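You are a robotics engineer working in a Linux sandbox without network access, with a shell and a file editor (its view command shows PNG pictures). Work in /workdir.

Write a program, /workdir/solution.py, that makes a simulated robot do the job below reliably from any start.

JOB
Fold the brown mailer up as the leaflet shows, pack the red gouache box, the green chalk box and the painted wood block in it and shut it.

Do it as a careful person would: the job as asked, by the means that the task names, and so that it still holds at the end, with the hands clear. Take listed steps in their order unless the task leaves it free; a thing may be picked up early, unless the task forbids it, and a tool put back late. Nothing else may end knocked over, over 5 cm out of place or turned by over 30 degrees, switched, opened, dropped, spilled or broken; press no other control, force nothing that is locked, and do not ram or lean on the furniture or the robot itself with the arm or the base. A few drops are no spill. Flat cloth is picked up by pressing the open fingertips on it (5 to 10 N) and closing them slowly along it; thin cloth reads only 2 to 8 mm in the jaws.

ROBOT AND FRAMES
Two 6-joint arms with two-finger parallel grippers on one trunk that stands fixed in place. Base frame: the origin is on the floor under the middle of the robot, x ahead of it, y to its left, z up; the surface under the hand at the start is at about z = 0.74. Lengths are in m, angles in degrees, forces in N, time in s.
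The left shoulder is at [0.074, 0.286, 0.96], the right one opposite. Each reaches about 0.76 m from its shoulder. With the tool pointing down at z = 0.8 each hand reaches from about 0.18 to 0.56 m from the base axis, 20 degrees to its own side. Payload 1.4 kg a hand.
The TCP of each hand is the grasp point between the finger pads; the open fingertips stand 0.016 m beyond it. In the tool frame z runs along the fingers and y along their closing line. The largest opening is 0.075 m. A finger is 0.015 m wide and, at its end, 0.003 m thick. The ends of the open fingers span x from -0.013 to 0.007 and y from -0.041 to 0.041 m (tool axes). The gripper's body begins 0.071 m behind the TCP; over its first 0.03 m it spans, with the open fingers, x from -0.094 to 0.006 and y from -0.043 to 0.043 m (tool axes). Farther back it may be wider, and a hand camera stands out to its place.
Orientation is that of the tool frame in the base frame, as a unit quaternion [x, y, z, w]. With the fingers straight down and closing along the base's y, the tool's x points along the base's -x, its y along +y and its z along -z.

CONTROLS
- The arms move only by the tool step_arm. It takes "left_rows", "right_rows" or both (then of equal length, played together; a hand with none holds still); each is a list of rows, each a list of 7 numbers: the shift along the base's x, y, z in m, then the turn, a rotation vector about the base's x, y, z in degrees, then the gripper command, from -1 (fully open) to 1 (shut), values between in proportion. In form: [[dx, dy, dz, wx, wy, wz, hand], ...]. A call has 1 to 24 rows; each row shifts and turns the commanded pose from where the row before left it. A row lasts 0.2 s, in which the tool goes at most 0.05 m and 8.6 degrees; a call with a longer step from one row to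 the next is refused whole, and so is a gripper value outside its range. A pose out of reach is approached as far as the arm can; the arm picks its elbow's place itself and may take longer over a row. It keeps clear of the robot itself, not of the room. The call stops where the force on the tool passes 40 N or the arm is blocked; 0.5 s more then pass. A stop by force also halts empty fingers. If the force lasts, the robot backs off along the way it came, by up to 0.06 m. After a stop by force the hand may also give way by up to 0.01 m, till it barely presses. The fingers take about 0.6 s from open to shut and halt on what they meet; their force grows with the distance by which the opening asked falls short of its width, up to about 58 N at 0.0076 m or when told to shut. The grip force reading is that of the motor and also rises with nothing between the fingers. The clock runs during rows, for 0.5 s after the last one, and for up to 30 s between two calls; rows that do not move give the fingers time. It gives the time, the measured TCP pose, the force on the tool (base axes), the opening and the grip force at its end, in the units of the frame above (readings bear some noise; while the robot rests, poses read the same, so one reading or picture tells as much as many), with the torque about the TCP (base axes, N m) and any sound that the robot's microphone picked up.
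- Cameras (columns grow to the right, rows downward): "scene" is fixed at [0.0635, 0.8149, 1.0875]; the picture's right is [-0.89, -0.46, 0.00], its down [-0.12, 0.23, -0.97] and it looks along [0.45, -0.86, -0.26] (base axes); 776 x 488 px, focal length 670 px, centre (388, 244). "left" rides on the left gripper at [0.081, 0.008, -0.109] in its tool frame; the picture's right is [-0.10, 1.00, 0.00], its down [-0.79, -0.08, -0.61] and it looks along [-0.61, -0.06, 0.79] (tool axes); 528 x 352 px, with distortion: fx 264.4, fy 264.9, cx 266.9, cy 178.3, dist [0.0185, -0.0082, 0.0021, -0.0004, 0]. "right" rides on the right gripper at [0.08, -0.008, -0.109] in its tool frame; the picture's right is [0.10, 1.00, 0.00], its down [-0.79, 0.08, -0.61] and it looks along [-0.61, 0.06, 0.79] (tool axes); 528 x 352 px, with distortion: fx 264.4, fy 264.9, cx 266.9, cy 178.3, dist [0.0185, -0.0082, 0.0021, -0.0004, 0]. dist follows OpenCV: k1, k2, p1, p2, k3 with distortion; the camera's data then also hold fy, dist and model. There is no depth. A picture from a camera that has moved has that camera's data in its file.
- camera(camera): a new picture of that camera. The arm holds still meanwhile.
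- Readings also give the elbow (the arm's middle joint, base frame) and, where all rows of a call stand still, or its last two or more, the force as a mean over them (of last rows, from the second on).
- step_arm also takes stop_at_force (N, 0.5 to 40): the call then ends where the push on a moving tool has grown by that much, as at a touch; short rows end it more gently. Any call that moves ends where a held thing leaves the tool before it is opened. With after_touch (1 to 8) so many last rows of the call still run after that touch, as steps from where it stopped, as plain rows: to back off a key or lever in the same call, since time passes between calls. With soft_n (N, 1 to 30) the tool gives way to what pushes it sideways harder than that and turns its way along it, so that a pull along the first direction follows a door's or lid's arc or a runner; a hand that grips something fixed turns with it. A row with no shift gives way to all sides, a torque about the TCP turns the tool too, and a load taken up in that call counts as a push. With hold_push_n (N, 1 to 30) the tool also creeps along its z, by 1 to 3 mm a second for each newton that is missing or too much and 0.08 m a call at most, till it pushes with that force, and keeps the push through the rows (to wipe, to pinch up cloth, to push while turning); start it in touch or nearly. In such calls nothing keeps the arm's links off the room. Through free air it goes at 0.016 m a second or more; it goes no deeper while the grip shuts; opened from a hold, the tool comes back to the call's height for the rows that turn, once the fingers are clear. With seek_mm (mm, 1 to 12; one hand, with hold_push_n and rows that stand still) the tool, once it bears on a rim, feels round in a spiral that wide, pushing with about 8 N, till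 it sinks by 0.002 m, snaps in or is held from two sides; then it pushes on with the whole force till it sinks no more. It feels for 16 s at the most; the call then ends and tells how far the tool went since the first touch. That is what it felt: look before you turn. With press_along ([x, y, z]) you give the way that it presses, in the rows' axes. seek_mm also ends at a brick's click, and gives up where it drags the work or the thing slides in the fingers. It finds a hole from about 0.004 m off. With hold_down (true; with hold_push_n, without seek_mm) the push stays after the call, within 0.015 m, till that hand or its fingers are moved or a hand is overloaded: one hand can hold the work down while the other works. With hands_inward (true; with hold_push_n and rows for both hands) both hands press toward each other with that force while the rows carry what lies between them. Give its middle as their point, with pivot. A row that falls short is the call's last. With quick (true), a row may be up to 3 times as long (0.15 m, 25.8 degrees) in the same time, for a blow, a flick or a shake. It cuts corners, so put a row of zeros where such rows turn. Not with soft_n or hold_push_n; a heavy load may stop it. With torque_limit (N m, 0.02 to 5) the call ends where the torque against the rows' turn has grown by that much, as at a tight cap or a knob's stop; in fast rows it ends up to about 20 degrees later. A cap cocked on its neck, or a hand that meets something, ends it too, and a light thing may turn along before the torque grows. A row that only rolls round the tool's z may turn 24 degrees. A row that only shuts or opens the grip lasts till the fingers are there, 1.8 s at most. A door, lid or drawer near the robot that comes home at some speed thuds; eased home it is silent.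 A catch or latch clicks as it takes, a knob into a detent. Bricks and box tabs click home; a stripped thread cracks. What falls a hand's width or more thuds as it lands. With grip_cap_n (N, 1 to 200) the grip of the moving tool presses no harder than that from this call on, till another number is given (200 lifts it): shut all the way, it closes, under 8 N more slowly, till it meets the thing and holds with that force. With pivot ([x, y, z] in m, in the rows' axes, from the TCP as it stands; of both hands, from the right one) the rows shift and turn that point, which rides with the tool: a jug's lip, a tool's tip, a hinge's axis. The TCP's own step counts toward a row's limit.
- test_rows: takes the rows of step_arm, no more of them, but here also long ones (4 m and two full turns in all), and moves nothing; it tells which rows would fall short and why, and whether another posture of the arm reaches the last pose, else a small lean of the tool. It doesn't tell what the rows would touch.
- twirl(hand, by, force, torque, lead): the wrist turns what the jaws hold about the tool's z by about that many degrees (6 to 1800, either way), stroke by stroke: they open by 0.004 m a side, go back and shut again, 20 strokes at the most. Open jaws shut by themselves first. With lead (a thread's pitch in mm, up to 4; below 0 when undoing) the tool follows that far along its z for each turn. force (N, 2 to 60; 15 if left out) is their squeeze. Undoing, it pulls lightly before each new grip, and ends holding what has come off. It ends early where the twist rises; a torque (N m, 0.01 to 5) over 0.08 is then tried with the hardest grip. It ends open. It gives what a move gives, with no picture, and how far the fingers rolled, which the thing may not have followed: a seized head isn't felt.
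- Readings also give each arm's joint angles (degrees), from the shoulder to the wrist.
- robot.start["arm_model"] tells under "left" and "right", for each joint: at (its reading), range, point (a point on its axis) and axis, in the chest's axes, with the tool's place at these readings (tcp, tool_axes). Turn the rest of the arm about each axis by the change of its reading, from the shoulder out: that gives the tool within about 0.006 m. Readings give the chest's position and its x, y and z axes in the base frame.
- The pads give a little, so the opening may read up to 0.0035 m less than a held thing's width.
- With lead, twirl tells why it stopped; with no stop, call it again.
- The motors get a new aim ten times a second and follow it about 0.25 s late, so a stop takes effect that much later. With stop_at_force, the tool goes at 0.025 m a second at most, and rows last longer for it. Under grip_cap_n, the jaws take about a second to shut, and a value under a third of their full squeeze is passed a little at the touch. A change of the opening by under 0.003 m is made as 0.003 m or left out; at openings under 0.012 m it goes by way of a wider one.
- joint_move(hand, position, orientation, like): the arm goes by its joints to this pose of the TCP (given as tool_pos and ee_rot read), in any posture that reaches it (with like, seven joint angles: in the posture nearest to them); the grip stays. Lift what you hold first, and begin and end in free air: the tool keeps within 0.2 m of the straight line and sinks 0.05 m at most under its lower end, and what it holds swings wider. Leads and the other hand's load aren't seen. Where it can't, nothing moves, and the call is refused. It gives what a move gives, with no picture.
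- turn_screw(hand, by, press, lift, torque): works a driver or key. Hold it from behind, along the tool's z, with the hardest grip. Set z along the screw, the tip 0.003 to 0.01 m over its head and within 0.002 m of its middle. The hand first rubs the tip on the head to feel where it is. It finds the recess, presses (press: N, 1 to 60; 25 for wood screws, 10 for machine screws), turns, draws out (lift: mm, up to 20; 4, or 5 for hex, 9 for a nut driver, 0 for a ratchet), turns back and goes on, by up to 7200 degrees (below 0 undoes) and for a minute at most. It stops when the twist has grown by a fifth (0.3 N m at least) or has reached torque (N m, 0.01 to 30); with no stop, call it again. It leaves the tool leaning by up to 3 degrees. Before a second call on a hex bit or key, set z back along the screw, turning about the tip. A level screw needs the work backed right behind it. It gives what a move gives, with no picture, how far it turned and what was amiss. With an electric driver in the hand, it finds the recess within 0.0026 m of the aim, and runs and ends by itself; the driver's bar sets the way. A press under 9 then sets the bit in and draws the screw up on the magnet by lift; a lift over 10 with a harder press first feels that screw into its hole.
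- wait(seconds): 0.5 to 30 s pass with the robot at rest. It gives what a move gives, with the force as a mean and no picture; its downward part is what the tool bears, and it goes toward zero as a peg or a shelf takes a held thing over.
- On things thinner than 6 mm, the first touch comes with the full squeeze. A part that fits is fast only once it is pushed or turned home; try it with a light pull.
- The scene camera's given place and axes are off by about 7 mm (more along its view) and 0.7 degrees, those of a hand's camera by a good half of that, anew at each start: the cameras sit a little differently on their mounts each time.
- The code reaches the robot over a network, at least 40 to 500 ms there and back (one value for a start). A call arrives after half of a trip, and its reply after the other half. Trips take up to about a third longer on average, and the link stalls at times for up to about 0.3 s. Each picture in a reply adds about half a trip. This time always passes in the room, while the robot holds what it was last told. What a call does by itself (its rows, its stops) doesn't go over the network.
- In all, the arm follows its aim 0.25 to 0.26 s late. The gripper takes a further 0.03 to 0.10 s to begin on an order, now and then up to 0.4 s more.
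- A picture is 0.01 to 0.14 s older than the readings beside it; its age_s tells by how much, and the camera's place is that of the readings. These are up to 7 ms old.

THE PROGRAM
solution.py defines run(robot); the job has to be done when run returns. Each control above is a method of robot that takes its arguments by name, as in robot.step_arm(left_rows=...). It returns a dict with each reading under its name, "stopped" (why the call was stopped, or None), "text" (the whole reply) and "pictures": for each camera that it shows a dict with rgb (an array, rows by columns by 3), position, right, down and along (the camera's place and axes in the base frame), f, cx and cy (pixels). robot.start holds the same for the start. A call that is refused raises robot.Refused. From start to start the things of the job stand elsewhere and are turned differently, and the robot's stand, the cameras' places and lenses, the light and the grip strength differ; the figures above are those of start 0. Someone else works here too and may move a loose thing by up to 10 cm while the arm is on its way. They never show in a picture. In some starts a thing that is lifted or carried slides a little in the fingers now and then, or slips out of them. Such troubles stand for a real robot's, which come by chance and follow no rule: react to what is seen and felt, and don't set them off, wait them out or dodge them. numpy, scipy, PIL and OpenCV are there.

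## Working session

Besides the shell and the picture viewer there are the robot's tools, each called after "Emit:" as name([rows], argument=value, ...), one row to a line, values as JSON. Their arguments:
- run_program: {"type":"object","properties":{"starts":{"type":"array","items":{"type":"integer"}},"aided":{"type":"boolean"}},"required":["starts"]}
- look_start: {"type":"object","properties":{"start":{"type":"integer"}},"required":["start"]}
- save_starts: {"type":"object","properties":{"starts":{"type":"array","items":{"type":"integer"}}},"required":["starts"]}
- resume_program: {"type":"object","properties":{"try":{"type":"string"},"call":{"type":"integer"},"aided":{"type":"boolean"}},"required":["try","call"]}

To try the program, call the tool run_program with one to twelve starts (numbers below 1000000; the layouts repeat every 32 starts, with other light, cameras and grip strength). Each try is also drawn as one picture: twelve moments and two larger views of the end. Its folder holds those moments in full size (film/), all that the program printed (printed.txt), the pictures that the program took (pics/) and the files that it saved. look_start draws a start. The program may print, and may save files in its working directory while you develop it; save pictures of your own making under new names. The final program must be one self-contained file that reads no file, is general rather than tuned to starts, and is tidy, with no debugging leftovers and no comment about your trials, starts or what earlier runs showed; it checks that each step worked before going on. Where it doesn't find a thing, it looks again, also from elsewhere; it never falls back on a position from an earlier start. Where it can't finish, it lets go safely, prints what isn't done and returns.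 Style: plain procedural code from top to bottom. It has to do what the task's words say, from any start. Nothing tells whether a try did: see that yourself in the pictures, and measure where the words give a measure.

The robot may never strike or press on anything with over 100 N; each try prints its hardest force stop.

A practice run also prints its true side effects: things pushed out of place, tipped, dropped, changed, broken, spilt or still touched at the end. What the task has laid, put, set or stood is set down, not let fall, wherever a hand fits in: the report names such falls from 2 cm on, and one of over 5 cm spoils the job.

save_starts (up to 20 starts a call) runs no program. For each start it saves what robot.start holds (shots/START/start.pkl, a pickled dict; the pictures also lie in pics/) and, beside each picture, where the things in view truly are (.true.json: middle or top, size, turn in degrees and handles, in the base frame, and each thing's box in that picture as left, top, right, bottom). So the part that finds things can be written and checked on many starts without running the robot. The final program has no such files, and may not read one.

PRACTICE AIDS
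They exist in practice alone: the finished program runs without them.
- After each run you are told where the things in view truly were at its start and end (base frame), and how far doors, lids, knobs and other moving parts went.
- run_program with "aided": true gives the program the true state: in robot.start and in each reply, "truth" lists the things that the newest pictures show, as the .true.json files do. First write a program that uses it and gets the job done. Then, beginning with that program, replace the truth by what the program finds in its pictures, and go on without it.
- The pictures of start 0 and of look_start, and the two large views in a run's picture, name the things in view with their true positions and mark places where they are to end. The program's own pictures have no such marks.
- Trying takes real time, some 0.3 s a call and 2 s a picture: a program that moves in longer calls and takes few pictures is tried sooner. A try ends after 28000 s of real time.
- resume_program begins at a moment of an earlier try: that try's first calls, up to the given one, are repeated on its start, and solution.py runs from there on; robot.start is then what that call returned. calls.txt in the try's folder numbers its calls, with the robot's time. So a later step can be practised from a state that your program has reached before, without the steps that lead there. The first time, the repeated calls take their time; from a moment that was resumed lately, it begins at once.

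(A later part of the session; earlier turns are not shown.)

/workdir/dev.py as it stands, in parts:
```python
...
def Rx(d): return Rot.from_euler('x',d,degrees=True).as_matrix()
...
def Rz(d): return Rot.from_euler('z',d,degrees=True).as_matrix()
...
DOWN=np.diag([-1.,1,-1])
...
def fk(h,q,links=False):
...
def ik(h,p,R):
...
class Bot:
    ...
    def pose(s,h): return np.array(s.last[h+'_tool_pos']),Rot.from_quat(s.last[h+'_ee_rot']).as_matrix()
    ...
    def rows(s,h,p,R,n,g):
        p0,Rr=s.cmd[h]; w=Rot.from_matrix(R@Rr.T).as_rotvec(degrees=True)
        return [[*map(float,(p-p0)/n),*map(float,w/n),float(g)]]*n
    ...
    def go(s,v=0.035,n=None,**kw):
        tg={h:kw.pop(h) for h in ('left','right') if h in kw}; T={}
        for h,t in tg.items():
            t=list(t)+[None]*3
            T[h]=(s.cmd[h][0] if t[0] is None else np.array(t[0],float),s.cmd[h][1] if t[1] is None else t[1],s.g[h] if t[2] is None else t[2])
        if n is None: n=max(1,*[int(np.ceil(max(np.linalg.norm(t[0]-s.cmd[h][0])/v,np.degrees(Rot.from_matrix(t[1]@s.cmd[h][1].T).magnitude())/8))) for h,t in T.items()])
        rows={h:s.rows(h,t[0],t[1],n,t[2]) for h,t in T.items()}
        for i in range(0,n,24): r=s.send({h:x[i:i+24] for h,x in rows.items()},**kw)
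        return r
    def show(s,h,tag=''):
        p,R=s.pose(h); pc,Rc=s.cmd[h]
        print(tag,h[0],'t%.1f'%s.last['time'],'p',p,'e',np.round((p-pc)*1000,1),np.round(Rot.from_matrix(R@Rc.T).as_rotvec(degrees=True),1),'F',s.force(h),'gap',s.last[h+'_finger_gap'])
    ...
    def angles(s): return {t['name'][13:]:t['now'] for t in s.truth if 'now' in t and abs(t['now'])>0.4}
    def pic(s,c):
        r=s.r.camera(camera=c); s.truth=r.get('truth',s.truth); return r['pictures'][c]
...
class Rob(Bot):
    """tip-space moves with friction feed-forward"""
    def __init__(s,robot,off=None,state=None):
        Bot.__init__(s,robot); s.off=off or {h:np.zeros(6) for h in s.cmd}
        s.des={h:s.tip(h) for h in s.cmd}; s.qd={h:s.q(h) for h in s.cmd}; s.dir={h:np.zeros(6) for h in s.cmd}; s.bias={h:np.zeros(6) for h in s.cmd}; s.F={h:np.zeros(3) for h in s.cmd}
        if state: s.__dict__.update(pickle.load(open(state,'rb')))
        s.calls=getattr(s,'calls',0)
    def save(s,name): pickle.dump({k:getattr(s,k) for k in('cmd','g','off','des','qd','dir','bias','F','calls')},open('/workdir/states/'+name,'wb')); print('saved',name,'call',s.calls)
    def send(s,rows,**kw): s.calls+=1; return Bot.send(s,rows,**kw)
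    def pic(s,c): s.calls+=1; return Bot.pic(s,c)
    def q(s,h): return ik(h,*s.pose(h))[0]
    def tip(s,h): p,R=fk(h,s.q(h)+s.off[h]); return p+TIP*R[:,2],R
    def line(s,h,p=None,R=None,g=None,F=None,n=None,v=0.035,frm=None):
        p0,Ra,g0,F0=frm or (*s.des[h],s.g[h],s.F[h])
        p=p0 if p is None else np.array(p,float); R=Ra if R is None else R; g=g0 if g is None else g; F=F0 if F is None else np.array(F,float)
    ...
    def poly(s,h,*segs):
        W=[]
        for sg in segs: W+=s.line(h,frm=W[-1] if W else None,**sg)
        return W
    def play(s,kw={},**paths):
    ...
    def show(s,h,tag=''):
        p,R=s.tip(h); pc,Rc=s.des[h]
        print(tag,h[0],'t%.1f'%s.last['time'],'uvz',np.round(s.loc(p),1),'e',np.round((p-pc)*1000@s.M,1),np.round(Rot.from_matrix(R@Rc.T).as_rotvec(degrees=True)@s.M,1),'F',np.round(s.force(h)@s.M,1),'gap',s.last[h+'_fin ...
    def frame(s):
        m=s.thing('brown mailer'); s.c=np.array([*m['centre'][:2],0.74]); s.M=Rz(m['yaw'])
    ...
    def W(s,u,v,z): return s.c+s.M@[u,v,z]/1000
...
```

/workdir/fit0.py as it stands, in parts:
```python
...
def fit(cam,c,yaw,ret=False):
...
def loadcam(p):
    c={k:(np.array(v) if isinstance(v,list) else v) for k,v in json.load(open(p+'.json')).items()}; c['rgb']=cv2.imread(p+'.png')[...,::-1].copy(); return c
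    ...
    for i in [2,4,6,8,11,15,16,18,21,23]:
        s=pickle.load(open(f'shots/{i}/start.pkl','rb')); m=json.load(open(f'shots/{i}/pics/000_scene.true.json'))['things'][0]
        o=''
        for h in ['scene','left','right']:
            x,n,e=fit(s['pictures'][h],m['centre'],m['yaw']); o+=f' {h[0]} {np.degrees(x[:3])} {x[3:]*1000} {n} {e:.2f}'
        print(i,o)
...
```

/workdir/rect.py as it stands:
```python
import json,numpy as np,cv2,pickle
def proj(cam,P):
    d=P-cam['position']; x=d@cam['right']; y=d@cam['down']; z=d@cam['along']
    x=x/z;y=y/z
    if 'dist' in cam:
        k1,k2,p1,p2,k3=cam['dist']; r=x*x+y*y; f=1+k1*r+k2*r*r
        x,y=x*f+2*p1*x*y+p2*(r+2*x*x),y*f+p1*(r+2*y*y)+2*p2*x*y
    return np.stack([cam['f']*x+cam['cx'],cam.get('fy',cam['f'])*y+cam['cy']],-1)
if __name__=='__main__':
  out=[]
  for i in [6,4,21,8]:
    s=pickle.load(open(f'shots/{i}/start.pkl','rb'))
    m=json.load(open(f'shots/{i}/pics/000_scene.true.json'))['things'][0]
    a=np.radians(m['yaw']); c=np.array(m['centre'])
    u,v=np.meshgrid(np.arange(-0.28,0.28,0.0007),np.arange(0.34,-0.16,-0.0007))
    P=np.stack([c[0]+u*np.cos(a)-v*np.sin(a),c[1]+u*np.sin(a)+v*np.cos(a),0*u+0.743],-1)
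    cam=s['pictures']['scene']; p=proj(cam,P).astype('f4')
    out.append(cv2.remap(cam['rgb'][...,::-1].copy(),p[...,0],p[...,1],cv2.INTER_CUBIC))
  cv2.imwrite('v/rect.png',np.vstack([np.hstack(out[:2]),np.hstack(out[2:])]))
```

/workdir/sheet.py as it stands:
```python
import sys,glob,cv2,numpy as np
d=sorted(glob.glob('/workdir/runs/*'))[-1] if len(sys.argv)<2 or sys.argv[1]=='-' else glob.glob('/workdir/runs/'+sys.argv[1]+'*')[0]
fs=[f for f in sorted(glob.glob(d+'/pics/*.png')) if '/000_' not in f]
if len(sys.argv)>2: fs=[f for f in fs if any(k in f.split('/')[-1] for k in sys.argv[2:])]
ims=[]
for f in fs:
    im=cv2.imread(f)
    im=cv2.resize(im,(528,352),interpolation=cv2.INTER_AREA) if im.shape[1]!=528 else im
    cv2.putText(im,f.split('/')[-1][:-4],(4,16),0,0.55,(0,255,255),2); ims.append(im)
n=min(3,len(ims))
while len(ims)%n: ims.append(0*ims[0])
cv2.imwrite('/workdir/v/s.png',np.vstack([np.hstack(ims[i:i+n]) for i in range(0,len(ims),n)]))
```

Emit:
resume_program(try="runs/009_start15", call=2, aided=true)

```text
start 15: the program ran to its end; ended at 15 s after 6 calls; force stops 0; side effects: order box is still touched; order box left front ear is still touched; picture: runs/011_start15/film.png
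truly, at the start (base frame, m): brown mailer middle [0.4, -0.052, 0.741], turned -86.0 degrees; red gouache box middle [0.382, -0.353, 0.748], turned -162.0 degrees; brown mailer inside top [0.404, -0.051, 0.743], turned -86.0 degrees; green chalk box middle [0.55, -0.374, 0.748], turned -155.0 degrees; painted wood block middle [0.47, 0.342, 0.748], turned 14.0 degrees; brown mailer left front ear middle [0.303, 0.055, 0.741], turned to -0.0 degrees (shut 90.0, open 0.0); brown mailer left outer wall middle [0.391, 0.074, 0.741], turned to -0.0 degrees (shut 90.0, open 0.0); brown mailer left wall top middle [0.389, 0.111, 0.741], turned to 0.0 degrees (shut 90.0, open 0.0); brown mailer left inner wall middle [0.386, 0.149, 0.741], turned to 0.0 degrees (shut 90.0, open 0.0); brown mailer front wall middle [0.309, -0.058, 0.741], turned to 0.0 degrees (shut 90.0, open 0.0); brown mailer left back ear middle [0.482, 0.067, 0.741], turned to 0.0 degrees (shut 90.0, open 0.0); brown mailer right front ear middle [0.318, -0.17, 0.741], turned to -0.0 degrees (shut 90.0, open 0.0); brown mailer back wall middle [0.491, -0.045, 0.741], turned to -0.0 degrees (shut 90.0, open 0.0); brown mailer right outer wall middle [0.408, -0.177, 0.741], turned to -0.0 degrees (shut 90.0, open 0.0); brown mailer left lid wing middle [0.573, 0.065, 0.741], turned to 0.0 degrees (shut 90.0, open 0.0); brown mailer right wall top middle [0.411, -0.215, 0.741], turned to 0.0 degrees (shut 90.0, open 0.0)
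truly, at the end (base frame, m): brown mailer middle [0.4, -0.052, 0.741], turned -86.0 degrees; red gouache box middle [0.382, -0.353, 0.748], turned -162.0 degrees; brown mailer inside top [0.404, -0.051, 0.743], turned -86.0 degrees; green chalk box middle [0.55, -0.374, 0.748], turned -155.0 degrees; painted wood block middle [0.47, 0.342, 0.748], turned 14.0 degrees; brown mailer left front ear middle [0.303, 0.054, 0.744], turned to 6.4 degrees (shut 90.0, open 0.0); brown mailer left outer wall middle [0.391, 0.074, 0.741], turned to -0.0 degrees (shut 90.0, open 0.0); brown mailer front wall middle [0.309, -0.058, 0.742], turned to 0.0 degrees (shut 90.0, open 0.0); brown mailer right outer wall middle [0.408, -0.177, 0.741], turned to 0.0 degrees (shut 90.0, open 0.0); brown mailer left wall top middle [0.389, 0.111, 0.741], turned to -0.0 degrees (shut 90.0, open 0.0); brown mailer right front ear middle [0.318, -0.17, 0.742], turned to 0.0 degrees (shut 90.0, open 0.0); brown mailer left inner wall middle [0.386, 0.149, 0.741], turned to 0.0 degrees (shut 90.0, open 0.0); brown mailer back wall middle [0.491, -0.045, 0.741], turned to -0.0 degrees (shut 90.0, open 0.0); brown mailer right wall top middle [0.411, -0.215, 0.741], turned to -0.0 degrees (shut 90.0, open 0.0); brown mailer right back ear middle [0.497, -0.158, 0.741], turned to 0.0 degrees (shut 90.0, open 0.0); brown mailer right inner wall middle [0.413, -0.252, 0.741], turned to -0.0 degrees (shut 90.0, open 0.0)
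truly, parts that move: brown mailer left front ear turns from 90 (shut) to 0 (open) degrees: -0 at the start, -0 to 6.4 on the way, 6.4 at the end; brown mailer left outer wall turns from 90 (shut) to 0 (open) degrees: -0 at the start, -0 to -0 on the way, -0 at the end; brown mailer left wall top turns from 90 (shut) to 0 (open) degrees: 0 at the start, 0 to 0 on the way, -0 at the end; brown mailer left inner wall turns from 90 (shut) to 0 (open) degrees: 0 at the start, 0 to 0 on the way, 0 at the end; brown mailer front wall turns from 90 (shut) to 0 (open) degrees: 0 at the start, 0 to 0 on the way, 0 at the end; brown mailer left back ear turns from 90 (shut) to 0 (open) degrees: 0 at the start, 0 to 0 on the way, 0 at the end; brown mailer right front ear turns from 90 (shut) to 0 (open) degrees: -0 at the start, -0 to -0 on the way, 0 at the end; brown mailer back wall turns from 90 (shut) to 0 (open) degrees: -0 at the start, -0 to -0 on the way, -0 at the end
```

```bash
cd /workdir; ./last; python3 sheet.py
```

```text
/workdir/runs/011_start15
open15 push l t11.7 uvz [-122.1  -83.5    1.9] e [ 0.8  1.5 -3. ] [0.2 1.  1.4] F [-4.  -1.7  1.4] gap 0.0381 {} (0, 0, 1, -86.0, 0)
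2 l t13.5 uvz [-121.7  -83.     3.1] e [ 1.2  2.  -3.8] [0.2 1.  1.5] F [-4.2 -0.  -1.7] gap 0.0384 {} (0, 0, 1, -86.0, 0)
8 l t14.9 uvz [-121.4  -82.7    8.9] e [ 0.5  2.3 -4. ] [0.5 0.9 1.4] F [-2.6  0.2 -1.6] gap 0.0381 {'left front ear': 6.3} (0, 0, 1, -86.0, 0)
saved s15b call 8
67.68623471260071 14.9
```

View /workdir/v/s.png

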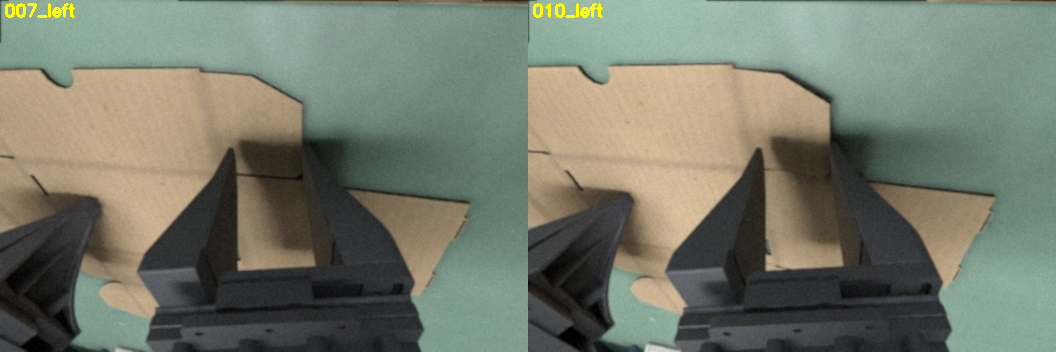

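```bash
cd /workdir; cat runs/011*/calls.txt
cat > solution.py <<'E'
import sys; sys.path.insert(0,'/workdir')
from dev import *
def run(robot):
    b=Rob(robot,state='/workdir/states/s15b'); t0=time.time(); b.frame(); W=b.W; M=b.M; L='left';R='right'
    B=M@Rz(90); RL=B@Rx(-15)@DOWN; o=-RL[:,1]*0.0375/2
    def P(a,r): a=np.radians(a); return W(-87.4-r*np.cos(a),-85,r*np.sin(a))+o
    def wait(t): b.calls+=1; b.last=robot.wait(seconds=t); b.truth=b.last['truth']; print('wait',t,b.angles())
    b.play(left=b.poly(L,dict(p=P(25,53),F=M@[3,0,0],n=4),dict(p=P(35,45),F=[0,0,0],n=3),dict(p=P(50,40),n=2))); b.show(L,50)
    b.play(left=b.poly(L,dict(p=P(20,40),n=2))); b.show(L,'back')
    b.play(left=b.poly(L,dict(p=P(50,40),n=2),dict(p=P(90,38),n=3))); b.show(L,90)
    b.play(left=b.poly(L,dict(p=P(70,40),n=1),dict(p=P(30,42),n=2))); b.show(L,'back'); wait(3)
    b.play(left=b.poly(L,dict(p=P(60,40),n=2),dict(p=P(90,38),n=2),dict(p=P(125,38),n=2))); b.show(L,125)
    b.play(left=b.poly(L,dict(p=P(90,40),n=2),dict(p=P(55,42),n=2))); b.show(L,'back')
    b.play(left=b.poly(L,dict(p=P(90,38),n=2),dict(p=P(125,38),n=2),dict(p=P(160,38),n=3))); b.show(L,160)
    b.play(left=b.poly(L,dict(p=P(125,38),n=2),dict(p=P(90,40),n=2),dict(p=P(70,42),n=1))); b.show(L,'back'); wait(5)
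    b.pic(L)
    print(time.time()-t0, b.last['time']); print('\n'*3000)
E
```

```text
1 4.4 s step_arm
2 6.1 s step_arm
3 7.1 s step_arm
4 11.7 s step_arm
5 11.8 s camera
6 13.5 s step_arm
7 14.9 s step_arm
8 15.0 s camera
```

Emit:
resume_program(try="runs/011_start15", call=8, aided=true)

```text
start 15: the program ran to its end; ended at 38 s after 11 calls; force stops 0; side effects: order box is still touched; picture: runs/012_start15/film.png
truly, at the start (base frame, m): brown mailer middle [0.4, -0.052, 0.741], turned -86.0 degrees; red gouache box middle [0.382, -0.353, 0.748], turned -162.0 degrees; brown mailer inside top [0.404, -0.051, 0.743], turned -86.0 degrees; green chalk box middle [0.55, -0.374, 0.748], turned -155.0 degrees; painted wood block middle [0.47, 0.342, 0.748], turned 14.0 degrees; brown mailer left front ear middle [0.303, 0.055, 0.741], turned to -0.0 degrees (shut 90.0, open 0.0); brown mailer left outer wall middle [0.391, 0.074, 0.741], turned to -0.0 degrees (shut 90.0, open 0.0); brown mailer left wall top middle [0.389, 0.111, 0.741], turned to 0.0 degrees (shut 90.0, open 0.0); brown mailer left inner wall middle [0.386, 0.149, 0.741], turned to 0.0 degrees (shut 90.0, open 0.0); brown mailer front wall middle [0.309, -0.058, 0.741], turned to 0.0 degrees (shut 90.0, open 0.0); brown mailer left back ear middle [0.482, 0.067, 0.741], turned to 0.0 degrees (shut 90.0, open 0.0); brown mailer right front ear middle [0.318, -0.17, 0.741], turned to -0.0 degrees (shut 90.0, open 0.0); brown mailer back wall middle [0.491, -0.045, 0.741], turned to -0.0 degrees (shut 90.0, open 0.0); brown mailer right outer wall middle [0.408, -0.177, 0.741], turned to -0.0 degrees (shut 90.0, open 0.0); brown mailer left lid wing middle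 [0.573, 0.065, 0.741], turned to 0.0 degrees (shut 90.0, open 0.0); brown mailer right wall top middle [0.411, -0.215, 0.741], turned to 0.0 degrees (shut 90.0, open 0.0)
truly, at the end (base frame, m): brown mailer middle [0.4, -0.052, 0.741], turned -86.0 degrees; red gouache box middle [0.382, -0.353, 0.748], turned -162.0 degrees; brown mailer inside top [0.404, -0.051, 0.743], turned -86.0 degrees; green chalk box middle [0.55, -0.374, 0.748], turned -155.0 degrees; painted wood block middle [0.47, 0.342, 0.748], turned 14.0 degrees; brown mailer left front ear middle [0.303, 0.055, 0.742], turned to 0.1 degrees (shut 90.0, open 0.0); brown mailer front wall middle [0.309, -0.058, 0.741], turned to 0.0 degrees (shut 90.0, open 0.0); brown mailer right outer wall middle [0.408, -0.177, 0.741], turned to 0.0 degrees (shut 90.0, open 0.0); brown mailer right front ear middle [0.318, -0.17, 0.741], turned to 0.0 degrees (shut 90.0, open 0.0); brown mailer left outer wall middle [0.391, 0.074, 0.741], turned to -0.0 degrees (shut 90.0, open 0.0); brown mailer back wall middle [0.491, -0.045, 0.741], turned to -0.0 degrees (shut 90.0, open 0.0); brown mailer right wall top middle [0.411, -0.215, 0.741], turned to -0.0 degrees (shut 90.0, open 0.0); brown mailer left wall top middle [0.389, 0.111, 0.741], turned to -0.0 degrees (shut 90.0, open 0.0); brown mailer right back ear middle [0.497, -0.158, 0.741], turned to 0.0 degrees (shut 90.0, open 0.0); brown mailer left inner wall middle [0.386, 0.149, 0.741], turned to 0.0 degrees (shut 90.0, open 0.0); brown mailer right inner wall middle [0.413, -0.252, 0.741], turned to -0.0 degrees (shut 90.0, open 0.0)
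truly, parts that move: brown mailer left front ear turns from 90 (shut) to 0 (open) degrees: -0 at the start, -0 to 6.4 on the way, 0.1 at the end; brown mailer left outer wall turns from 90 (shut) to 0 (open) degrees: -0 at the start, -0 to -0 on the way, -0 at the end; brown mailer left wall top turns from 90 (shut) to 0 (open) degrees: 0 at the start, 0 to 0 on the way, -0 at the end; brown mailer left inner wall turns from 90 (shut) to 0 (open) degrees: 0 at the start, 0 to 0 on the way, 0 at the end; brown mailer front wall turns from 90 (shut) to 0 (open) degrees: 0 at the start, 0 to 0 on the way, 0 at the end; brown mailer left back ear turns from 90 (shut) to 0 (open) degrees: 0 at the start, 0 to 0 on the way, 0 at the end; brown mailer right front ear turns from 90 (shut) to 0 (open) degrees: -0 at the start, -0 to -0 on the way, 0 at the end; brown mailer back wall turns from 90 (shut) to 0 (open) degrees: -0 at the start, -0 to -0 on the way, -0 at the end
```

```bash
cd /workdir; ./last; python3 sheet.py
```

```text
/workdir/runs/012_start15
50 l t17.5 uvz [-98.  -85.7  34.7] e [-3.  -0.7 -0.7] [-0.6  0.6  1.2] F [-1.4 -1.7  0.4] gap 0.0381 {} (0, 0, 1, -86.0, 0)
back l t18.5 uvz [-110.1  -87.5   14.9] e [-3.3 -2.5 -3.6] [-0.2  0.7 -0.8] F [ 0.5 -0.2  0.8] gap 0.0381 {} (0, 0, 1, -86.0, 0)
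90 l t20.1 uvz [-71.1 -84.8  43.2] e [-1.9  0.2  0.3] [-0.1  0.2  1.2] F [-2.5 -2.3  0.9] gap 0.0381 {} (0, 0, 1, -86.0, 0)
back l t21.4 uvz [-107.8  -88.8   23.2] e [-2.2 -3.8 -2.7] [-0.3  0.3 -0.8] F [ 1.6  1.3 -0.6] gap 0.0381 {} (0, 0, 1, -86.0, 0)
wait 3 {}
125 l t26.9 uvz [-50.3 -84.9  35.4] e [-2.8  0.1 -0.5] [-0.5  0.8  1.1] F [-2.4 -2.5  0.2] gap 0.0381 {} (0, 0, 1, -86.0, 0)
back l t28.3 uvz [-94.5 -85.9  35.4] e [-1.1 -0.9 -3.9] [-0.4  0.4 -0.7] F [ 2.7  1.  -0.9] gap 0.0381 {} (0, 0, 1, -86.0, 0)
160 l t30.4 uvz [-33.9 -81.8  16.1] e [-0.3  3.2 -1.7] [0.2 0.1 1.5] F [-1.4 -2.4  0.2] gap 0.0381 {} (0, 0, 1, -86.0, 0)
back l t32.2 uvz [-84.3 -85.5  41.2] e [-0.7 -0.5 -3.2] [-0.   0.2 -1.1] F [ 1.8  3.  -1.1] gap 0.0381 {} (0, 0, 1, -86.0, 0)
wait 5 {}
127.5154960155487 37.8
```

```bash
cd /workdir; python3 - <<'E'
s=open('solution.py').read()
s=s.replace("b.play(left=b.poly(L,dict(p=P(25,53),F=M@[3,0,0],n=4),dict(p=P(35,45),F=[0,0,0],n=3),dict(p=P(50,40),n=2))); b.show(L,50)",
"""b.play(left=b.poly(L,dict(F=M@[9,0,0],n=3),dict(p=P(18,54),n=4))); b.show(L,18)
    b.play(left=b.poly(L,dict(p=P(30,52),F=M@[6,0,0],n=3),dict(p=P(38,42),F=[0,0,0],n=3),dict(p=P(50,40),n=2))); b.show(L,50)
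    if b.angles().get('left front ear',0)<20: return""")
open('solution.py','w').write(s)
E
```

```text
(no output)
```

Emit:
resume_program(try="runs/011_start15", call=8, aided=true)

```text
start 15: the program ran to its end; ended at 19 s after 2 calls; force stops 0; side effects: order box is still touched; picture: runs/013_start15/film.png
truly, at the start (base frame, m): brown mailer middle [0.4, -0.052, 0.741], turned -86.0 degrees; red gouache box middle [0.382, -0.353, 0.748], turned -162.0 degrees; brown mailer inside top [0.404, -0.051, 0.743], turned -86.0 degrees; green chalk box middle [0.55, -0.374, 0.748], turned -155.0 degrees; painted wood block middle [0.47, 0.342, 0.748], turned 14.0 degrees; brown mailer left front ear middle [0.303, 0.055, 0.741], turned to -0.0 degrees (shut 90.0, open 0.0); brown mailer left outer wall middle [0.391, 0.074, 0.741], turned to -0.0 degrees (shut 90.0, open 0.0); brown mailer left wall top middle [0.389, 0.111, 0.741], turned to 0.0 degrees (shut 90.0, open 0.0); brown mailer left inner wall middle [0.386, 0.149, 0.741], turned to 0.0 degrees (shut 90.0, open 0.0); brown mailer front wall middle [0.309, -0.058, 0.741], turned to 0.0 degrees (shut 90.0, open 0.0); brown mailer left back ear middle [0.482, 0.067, 0.741], turned to 0.0 degrees (shut 90.0, open 0.0); brown mailer right front ear middle [0.318, -0.17, 0.741], turned to -0.0 degrees (shut 90.0, open 0.0); brown mailer back wall middle [0.491, -0.045, 0.741], turned to -0.0 degrees (shut 90.0, open 0.0); brown mailer right outer wall middle [0.408, -0.177, 0.741], turned to -0.0 degrees (shut 90.0, open 0.0); brown mailer left lid wing middle [0.573, 0.065, 0.741], turned to 0.0 degrees (shut 90.0, open 0.0); brown mailer right wall top middle [0.411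, -0.215, 0.741], turned to 0.0 degrees (shut 90.0, open 0.0)
truly, at the end (base frame, m): brown mailer middle [0.4, -0.052, 0.741], turned -86.0 degrees; red gouache box middle [0.382, -0.353, 0.748], turned -162.0 degrees; brown mailer inside top [0.404, -0.051, 0.743], turned -86.0 degrees; green chalk box middle [0.55, -0.374, 0.748], turned -155.0 degrees; painted wood block middle [0.47, 0.342, 0.748], turned 14.0 degrees; brown mailer left front ear middle [0.303, 0.055, 0.743], turned to 3.8 degrees (shut 90.0, open 0.0); brown mailer front wall middle [0.309, -0.058, 0.741], turned to 0.0 degrees (shut 90.0, open 0.0); brown mailer right outer wall middle [0.408, -0.177, 0.741], turned to 0.0 degrees (shut 90.0, open 0.0); brown mailer left outer wall middle [0.391, 0.074, 0.741], turned to 0.0 degrees (shut 90.0, open 0.0); brown mailer right front ear middle [0.318, -0.17, 0.742], turned to 0.0 degrees (shut 90.0, open 0.0); brown mailer left wall top middle [0.389, 0.111, 0.741], turned to -0.0 degrees (shut 90.0, open 0.0); brown mailer back wall middle [0.491, -0.045, 0.741], turned to -0.0 degrees (shut 90.0, open 0.0); brown mailer right wall top middle [0.411, -0.215, 0.741], turned to -0.0 degrees (shut 90.0, open 0.0); brown mailer right back ear middle [0.497, -0.158, 0.741], turned to 0.0 degrees (shut 90.0, open 0.0); brown mailer left inner wall middle [0.386, 0.149, 0.741], turned to -0.0 degrees (shut 90.0, open 0.0); brown mailer right inner wall middle [0.413, -0.252, 0.741], turned to -0.0 degrees (shut 90.0, open 0.0)
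truly, parts that move: brown mailer left front ear turns from 90 (shut) to 0 (open) degrees: -0 at the start, -0 to 21.1 on the way, 3.8 at the end; brown mailer left outer wall turns from 90 (shut) to 0 (open) degrees: -0 at the start, -0 to -0 on the way, 0 at the end; brown mailer left wall top turns from 90 (shut) to 0 (open) degrees: 0 at the start, 0 to 0 on the way, -0 at the end; brown mailer left inner wall turns from 90 (shut) to 0 (open) degrees: 0 at the start, 0 to 0 on the way, -0 at the end; brown mailer front wall turns from 90 (shut) to 0 (open) degrees: 0 at the start, 0 to 0 on the way, 0 at the end; brown mailer left back ear turns from 90 (shut) to 0 (open) degrees: 0 at the start, 0 to 0 on the way, 0 at the end; brown mailer right front ear turns from 90 (shut) to 0 (open) degrees: -0 at the start, -0 to -0 on the way, 0 at the end; brown mailer back wall turns from 90 (shut) to 0 (open) degrees: -0 at the start, -0 to -0 on the way, -0 at the end
18 l t17.1 uvz [-116.3  -82.9   22.7] e [4.3 2.1 1.2] [ 0.2 -0.4  1.4] F [-7.3 -0.5 -0.3] gap 0.0384 {'left front ear': 21.1} (0, 0, 1, -86.0, 0)
50 l t19.3 uvz [-98.6 -84.4  33.5] e [-3.6  0.6 -2. ] [-0.6  0.6  1.5] F [-1.7 -2.4 -0.1] gap 0.0381 {'left front ear': 3.8} (0, 0, 1, -86.0, 0)
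```

```bash
cd /workdir; ./last; python3 sheet.py
```

```text
/workdir/runs/013_start15
18 l t17.1 uvz [-116.3  -82.9   22.7] e [4.3 2.1 1.2] [ 0.2 -0.4  1.4] F [-7.3 -0.5 -0.3] gap 0.0384 {'left front ear': 21.1} (0, 0, 1, -86.0, 0)
50 l t19.3 uvz [-98.6 -84.4  33.5] e [-3.6  0.6 -2. ] [-0.6  0.6  1.5] F [-1.7 -2.4 -0.1] gap 0.0381 {'left front ear': 3.8} (0, 0, 1, -86.0, 0)
```

```bash
cd /workdir; python3 - <<'E'
s=open('dev.py').read()
s=s.replace("        if state: s.__dict__.update(pickle.load(open(state,'rb')))\n","""        if state: s.__dict__.update(pickle.load(open(state,'rb')))
        elif robot.start['time']>0:
            import glob; key=s.key(); best=(1e9,None,None)
            for f in sorted(glob.glob('/workdir/runs/*/states.pkl')):
                for k,d in pickle.load(open(f,'rb')):
                    if np.abs(k-key).sum()<=best[0]: best=(np.abs(k-key).sum(),f,d)
            print('resumed',best[:2],best[2]['calls']); s.__dict__.update(best[2])
        s.hist=[]
""")
s=s.replace("    def q(s,h):","""    def key(s): return np.r_[s.last['time']*0.01,s.last['left_tool_pos'],s.last['right_tool_pos']]
    def mark(s):
        import copy; s.hist.append((s.key(),copy.deepcopy({k:getattr(s,k) for k in('cmd','g','off','des','qd','dir','bias','F','calls','c','M') if hasattr(s,k)}))); pickle.dump(s.hist,open('states.pkl','wb'))
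    def wait(s,t): s.calls+=1; s.last=s.r.wait(seconds=t); s.truth=s.last['truth']; print('wait',t,s.angles()); s.mark()
    def q(s,h):""")
s=s.replace("for h,x in rows.items()},**kw)\n        return r\n    def show(s,h,tag=''):\n        p,R=s.tip(h)","for h,x in rows.items()},**kw)\n        s.mark(); return r\n    def show(s,h,tag=''):\n        p,R=s.tip(h)")
s=s.replace("print(tag,h[0],'t%.1f'%s.last['time'],'uvz'","print(s.calls,tag,h[0],'t%.1f'%s.last['time'],'uvz'")
open('dev.py','w').write(s)
E
cat > solution.py <<'E'
import sys; sys.path.insert(0,'/workdir')
from dev import *
def run(robot):
    b=Rob(robot,state='/workdir/states/s15b'); t0=time.time(); b.frame(); W=b.W; M=b.M; L='left';R='right'
    B=M@Rz(90); RL=B@Rx(-15)@DOWN; o=-RL[:,1]*0.0375/2
    def P(a,r): a=np.radians(a); return W(-87.4-r*np.cos(a),-85,r*np.sin(a))+o
    b.play(left=b.poly(L,dict(F=M@[9,0,0],n=3),dict(p=P(18,54),n=3),dict(p=P(35,54),F=M@[8,0,-2],n=3))); b.show(L,35)
    b.play(left=b.poly(L,dict(p=P(35,65),F=[0,0,0],n=2),dict(p=W(-152,-85,12)+o,n=3))); b.show(L,'back')
    b.play(left=b.poly(L,dict(p=W(-152,-85,0)+o,F=[0,0,-1],n=4),dict(p=W(-130,-85,0)+o,n=5),dict(p=P(30,40),F=[0,0,0],n=3),dict(p=P(50,40),n=2))); b.show(L,50)
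    if b.angles().get('left front ear',0)<20: return
    b.play(left=b.poly(L,dict(p=P(20,40),n=2))); b.show(L,'back')
    b.play(left=b.poly(L,dict(p=P(50,40),n=2),dict(p=P(90,38),n=3))); b.show(L,90)
    b.play(left=b.poly(L,dict(p=P(70,40),n=1),dict(p=P(30,42),n=2))); b.show(L,'back'); b.wait(3)
    b.play(left=b.poly(L,dict(p=P(60,40),n=2),dict(p=P(90,38),n=2),dict(p=P(125,38),n=2))); b.show(L,125)
    b.play(left=b.poly(L,dict(p=P(90,40),n=2),dict(p=P(55,42),n=2))); b.show(L,'back')
    b.play(left=b.poly(L,dict(p=P(90,38),n=2),dict(p=P(125,38),n=2),dict(p=P(160,38),n=3))); b.show(L,160)
    b.play(left=b.poly(L,dict(p=P(125,38),n=2),dict(p=P(90,40),n=2),dict(p=P(70,42),n=1))); b.show(L,'back'); b.wait(4)
    b.pic(L)
    print(time.time()-t0, b.last['time']); print('\n'*3000)
E
```

```text
(no output)
```

Emit:
resume_program(try="runs/011_start15", call=8, aided=true)

```text
start 15: the program ran to its end; ended at 42 s after 13 calls; force stops 0; side effects: order box is still touched; picture: runs/014_start15/film.png
truly, at the start (base frame, m): brown mailer middle [0.4, -0.052, 0.741], turned -86.0 degrees; red gouache box middle [0.382, -0.353, 0.748], turned -162.0 degrees; brown mailer inside top [0.404, -0.051, 0.743], turned -86.0 degrees; green chalk box middle [0.55, -0.374, 0.748], turned -155.0 degrees; painted wood block middle [0.47, 0.342, 0.748], turned 14.0 degrees; brown mailer left front ear middle [0.303, 0.055, 0.741], turned to -0.0 degrees (shut 90.0, open 0.0); brown mailer left outer wall middle [0.391, 0.074, 0.741], turned to -0.0 degrees (shut 90.0, open 0.0); brown mailer left wall top middle [0.389, 0.111, 0.741], turned to 0.0 degrees (shut 90.0, open 0.0); brown mailer left inner wall middle [0.386, 0.149, 0.741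], turned to 0.0 degrees (shut 90.0, open 0.0); brown mailer front wall middle [0.309, -0.058, 0.741], turned to 0.0 degrees (shut 90.0, open 0.0); brown mailer left back ear middle [0.482, 0.067, 0.741], turned to 0.0 degrees (shut 90.0, open 0.0); brown mailer right front ear middle [0.318, -0.17, 0.741], turned to -0.0 degrees (shut 90.0, open 0.0); brown mailer back wall middle [0.491, -0.045, 0.741], turned to -0.0 degrees (shut 90.0, open 0.0); brown mailer right outer wall middle [0.408, -0.177, 0.741], turned to -0.0 degrees (shut 90.0, open 0.0); brown mailer left lid wing middle [0.573, 0.065, 0.741], turned to 0.0 degrees (shut 90.0, open 0.0); brown mailer right wall top middle [0.411, -0.215, 0.741], turned to 0.0 degrees (shut 90.0, open 0.0)
truly, at the end (base frame, m): brown mailer middle [0.4, -0.052, 0.741], turned -86.0 degrees; red gouache box middle [0.382, -0.353, 0.748], turned -162.0 degrees; brown mailer inside top [0.404, -0.051, 0.743], turned -86.0 degrees; green chalk box middle [0.55, -0.374, 0.748], turned -155.0 degrees; painted wood block middle [0.47, 0.342, 0.748], turned 14.0 degrees; brown mailer left front ear middle [0.304, 0.034, 0.766], turned to 79.4 degrees (shut 90.0, open 0.0); brown mailer front wall middle [0.309, -0.058, 0.741], turned to 0.0 degrees (shut 90.0, open 0.0); brown mailer right outer wall middle [0.408, -0.177, 0.741], turned to 0.0 degrees (shut 90.0, open 0.0); brown mailer right front ear middle [0.318, -0.17, 0.742], turned to 0.0 degrees (shut 90.0, open 0.0); brown mailer left outer wall middle [0.391, 0.074, 0.741], turned to -0.0 degrees (shut 90.0, open 0.0); brown mailer back wall middle [0.491, -0.045, 0.741], turned to -0.0 degrees (shut 90.0, open 0.0); brown mailer right wall top middle [0.411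, -0.215, 0.741], turned to -0.0 degrees (shut 90.0, open 0.0); brown mailer left wall top middle [0.389, 0.111, 0.741], turned to -0.0 degrees (shut 90.0, open 0.0); brown mailer right back ear middle [0.497, -0.158, 0.741], turned to 0.0 degrees (shut 90.0, open 0.0); brown mailer left inner wall middle [0.386, 0.149, 0.741], turned to 0.0 degrees (shut 90.0, open 0.0); brown mailer right inner wall middle [0.413, -0.252, 0.741], turned to -0.0 degrees (shut 90.0, open 0.0)
truly, parts that move: brown mailer left front ear turns from 90 (shut) to 0 (open) degrees: -0 at the start, -0 to 156.1 on the way, 79.4 at the end; brown mailer left outer wall turns from 90 (shut) to 0 (open) degrees: -0 at the start, -0 to -0 on the way, -0 at the end; brown mailer left wall top turns from 90 (shut) to 0 (open) degrees: 0 at the start, 0 to 0 on the way, -0 at the end; brown mailer left inner wall turns from 90 (shut) to 0 (open) degrees: 0 at the start, 0 to 0 on the way, 0 at the end; brown mailer front wall turns from 90 (shut) to 0 (open) degrees: 0 at the start, 0 to 0 on the way, 0 at the end; brown mailer left back ear turns from 90 (shut) to 0 (open) degrees: 0 at the start, 0 to 0 on the way, 0 at the end; brown mailer right front ear turns from 90 (shut) to 0 (open) degrees: -0 at the start, -0 to -0 on the way, 0 at the end; brown mailer back wall turns from 90 (shut) to 0 (open) degrees: -0 at the start, -0 to -0 on the way, -0 at the end
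```

```bash
cd /workdir; ./last
```

```text
/workdir/runs/014_start15
9 35 l t17.7 uvz [-79.2 -68.1  47.5] e [34.3 16.9 11.7] [ 2.9 -6.7  0.9] F [-0.9  0.5 -1.1] gap 0.0381 {'left front ear': 3.6} (0, 0, 1, -86.0, 0)
10 back l t19.3 uvz [-132.2  -87.6   15.2] e [ 1.7 -2.6 -1.6] [-1.  -0.6 -1.4] F [ 0.4 -0.9  0.8] gap 0.0381 {'left front ear': 3.6} (0, 0, 1, -86.0, 0)
11 50 l t22.8 uvz [-114.1  -85.    28.3] e [-19.1  -0.   -7.2] [-0.7  4.2  1.4] F [-2.9  0.5 -2.2] gap 0.0381 {'left front ear': 32.5} (0, 0, 1, -86.0, 0)
12 back l t23.9 uvz [-122.4  -85.5   14. ] e [-15.5  -0.5  -4.6] [ 0.7  3.3 -0.9] F [-1.9 -0.8  2.1] gap 0.0381 {'left front ear': 16.8} (0, 0, 1, -86.0, 0)
13 90 l t25.5 uvz [-86.2 -85.5  38.6] e [-16.9  -0.5  -4.2] [-0.1  4.3  1.2] F [-4.  -1.4  1.6] gap 0.0381 {'left front ear': 71.3} (0, 0, 1, -86.0, 0)
14 back l t26.7 uvz [-109.5  -88.1   22.4] e [-3.8 -3.1 -3.4] [-0.5  0.9 -0.8] F [ 0.5  2.  -1.2] gap 0.0381 {'left front ear': 41.5} (0, 0, 1, -86.0, 0)
wait 3 {'left front ear': 42.3}
16 125 l t32.1 uvz [-56.1 -87.4  33.5] e [-8.6 -2.4 -2.4] [-0.9  2.   1.1] F [-3.6 -1.7  0.6] gap 0.0381 {'left front ear': 115.6} (0, 0, 1, -86.0, 0)
17 back l t33.5 uvz [-94.5 -87.3  35.6] e [-1.1 -2.3 -3.7] [-0.4  0.5 -1. ] F [ 1.2  1.5 -0.4] gap 0.0381 {'left front ear': 62.4} (0, 0, 1, -86.0, 0)
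18 160 l t35.6 uvz [-38.  -85.4  16.9] e [-4.4 -0.4 -1. ] [-0.8  0.9  1.3] F [-3.6 -2.1  2.2] gap 0.0381 {'left front ear': 156.1} (0, 0, 1, -86.0, 0)
19 back l t37.2 uvz [-85.7 -86.3  40.4] e [-2.  -1.3 -4. ] [-0.2  0.4 -0.9] F [ 1.5  3.4 -1.6] gap 0.0381 {'left front ear': 79.9} (0, 0, 1, -86.0, 0)
wait 4 {'left front ear': 79.4}
221.93817806243896 41.8
```

```bash
cd /workdir
for g in osmesa egl; do MUJOCO_GL=$g timeout 60 python3 -c "
import mujoco; print(mujoco.__version__)
m=mujoco.MjModel.from_xml_string('<mujoco><worldbody><light pos=\"0 0 1\"/><geom size=\".1\"/></worldbody></mujoco>'); d=mujoco.MjData(m); mujoco.mj_forward(m,d)
r=mujoco.Renderer(m,200,200); r.update_scene(d); print(r.render().mean())" 2>&1 | tail -2; done
cat > fing.py <<'E'
from fit0 import *
# side view of the finger resampled in the tool's x-z plane, and front view from the hand camera in the y-z plane
out=[]
s=pickle.load(open('shots/2/start.pkl','rb')); m=json.load(open('shots/2/pics/000_scene.true.json'))['things'][0]
cam=fit(s['pictures']['scene'],m['centre'],m['yaw'],True)[0]
h='right'; q=ik(h,np.array(s[h+'_tool_pos']),Rot.from_quat(s[h+'_ee_rot']).as_matrix())[0]; p,R=fk(h,q+np.array([-1.87,.99,-1.11,3.3,-.21,-.91]))
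def plane(cam,p,R,f,xs,zs):
    a,z=np.meshgrid(xs,zs); P=p+f(a,z)@R.T/1000; g=proj(cam,P).astype('f4'); im=cv2.remap(cam['rgb'][...,::-1].copy(),g[...,0],g[...,1],cv2.INTER_CUBIC); im=(255*(im/255.)**.5).astype('u1')
    for v in range(-200,200,10):
        i=np.argmin(abs(xs-v)); j=np.argmin(abs(zs-v))
        if 0<i<len(xs)-1: im[::4,i]=(0,0,255); v%20 or cv2.putText(im,str(v),(i-10,12),0,.4,(0,0,200))
        if 0<j<len(zs)-1: im[j,::4]=(0,0,255); v%20 or cv2.putText(im,str(v),(0,j),0,.4,(0,0,200))
    return im
zs=np.arange(-130,30,.2)
out.append(plane(cam,p,R,lambda a,z:np.stack([a,0*a-40,z],-1),np.arange(-115,30,.2),zs))
c=loadcam('runs/004_start6/pics/008_right'); c.update(position=np.array([.08,-.008,-.109]),right=np.array([.1,.995,0]),down=np.array([-.786,.079,-.613]),along=np.array([-.61,.061,.79]))
out.append(plane(c,np.zeros(3),np.eye(3),lambda a,z:np.stack([0*a+6,a,z],-1),np.arange(-60,60,.2),zs))
cv2.imwrite('v/a.png',np.hstack(out))
E
python3 fing.py
```

```text
                                        ^^^^^^^^^^^^^^^^
AttributeError: 'NoneType' object has no attribute 'glGetError'
                         ^^^^^^^^^^^^^^^^^^^^^^^^^^^^^^
AttributeError: 'NoneType' object has no attribute 'eglQueryString'
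```

View /workdir/v/a.png

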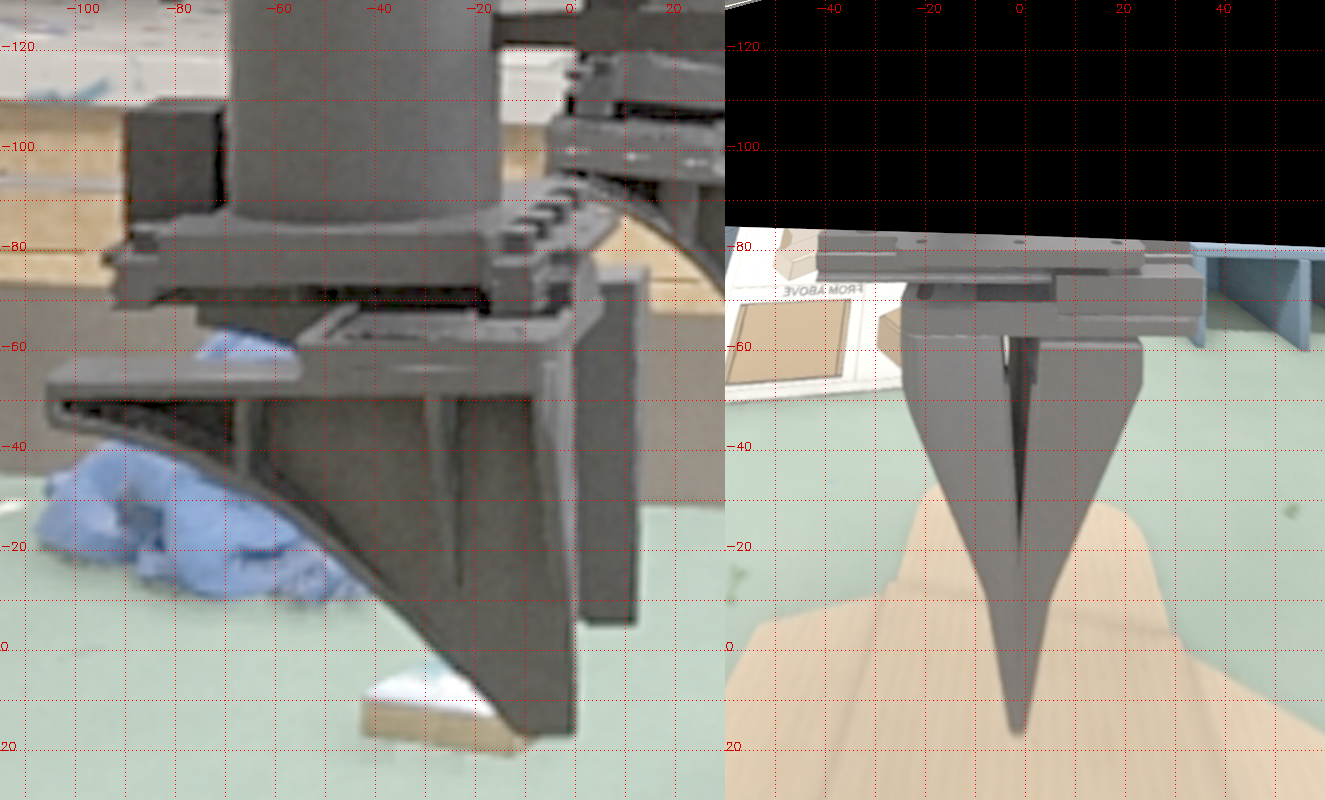

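```bash
cd /workdir; cat > env.py <<'E'
from fit0 import *
out=[]
for i in [0,1,4,6,9,11,13,17,20,22,27,29]:
    s=pickle.load(open(f'shots/{i}/start.pkl','rb')); cam=s['pictures']['scene']
    y,x=np.meshgrid(np.arange(0.6,-0.6,-0.003),np.arange(1.0,0.05,-0.003))
    g=proj(cam,np.stack([x,y,0*x+.74],-1)).astype('f4'); im=cv2.remap(cam['rgb'][...,::-1].copy(),g[...,0],g[...,1],cv2.INTER_LINEAR)
    for v in np.arange(.1,1,.1): im[int((1-v)/.003),::5]=(0,0,255); cv2.putText(im,'%.1f'%v,(0,int((1-v)/.003)),0,.35,(0,255,255))
    for v in np.arange(-.5,.6,.1): im[::5,int((.6-v)/.003)]=(0,0,255)
    cv2.putText(im,str(i),(190,20),0,.7,(0,255,255),2); out.append(im)
cv2.imwrite('v/a.png',np.vstack([np.hstack(out[k:k+4]) for k in (0,4,8)]))
# platform corners
from scipy.optimize import least_squares
def ray(c,px): return c['along']+c['right']*(px[0]-c['cx'])/c['f']+c['down']*(px[1]-c['cy'])/c['f']
for i,px in [(0,(532,431)),(4,(297/.62,(514-303)/.62)),(4,(465/.62,(519-303)/.62)),(4,(297/.62,(547-303)/.62)),(5,((628-481)/.62,(533-303)/.62)),(5,((628-481)/.62,(563-303)/.62)),(10,((1300-962)/.62,(786-606)/.62)),(10,((1427-962)/.62,(803-606)/.62)),(10,((1298-962)/.62,(815-606)/.62))]:
    c=pickle.load(open(f'shots/{i}/start.pkl','rb'))['pictures']['scene']; d=ray(c,px)
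    print(i,[np.round(c['position']+d*(z-c['position'][2])/d[2],3) for z in (0.893,0.85,0.83)])
E
python3 env.py
```

```text
0 [array([0.145, 0.488, 0.893]), array([0.163, 0.415, 0.85 ]), array([0.171, 0.382, 0.83 ])]
4 [array([0.156, 0.534, 0.893]), array([0.163, 0.477, 0.85 ]), array([0.166, 0.45 , 0.83 ])]
4 [array([-0.058,  0.482,  0.893]), array([-0.078,  0.418,  0.85 ]), array([-0.088,  0.389,  0.83 ])]
4 [array([0.145, 0.598, 0.893]), array([0.151, 0.549, 0.85 ]), array([0.153, 0.526, 0.83 ])]
5 [array([ 0.148, -0.51 ,  0.893]), array([ 0.155, -0.426,  0.85 ]), array([ 0.158, -0.387,  0.83 ])]
5 [array([ 0.137, -0.603,  0.893]), array([ 0.143, -0.531,  0.85 ]), array([ 0.145, -0.498,  0.83 ])]
10 [array([0.148, 0.508, 0.893]), array([0.165, 0.37 , 0.85 ]), array([0.174, 0.306, 0.83 ])]
10 [array([-0.056,  0.526,  0.893]), array([-0.077,  0.391,  0.85 ]), array([-0.086,  0.329,  0.83 ])]
10 [array([0.13 , 0.653, 0.893]), array([0.144, 0.542, 0.85 ]), array([0.151, 0.491, 0.83 ])]
```

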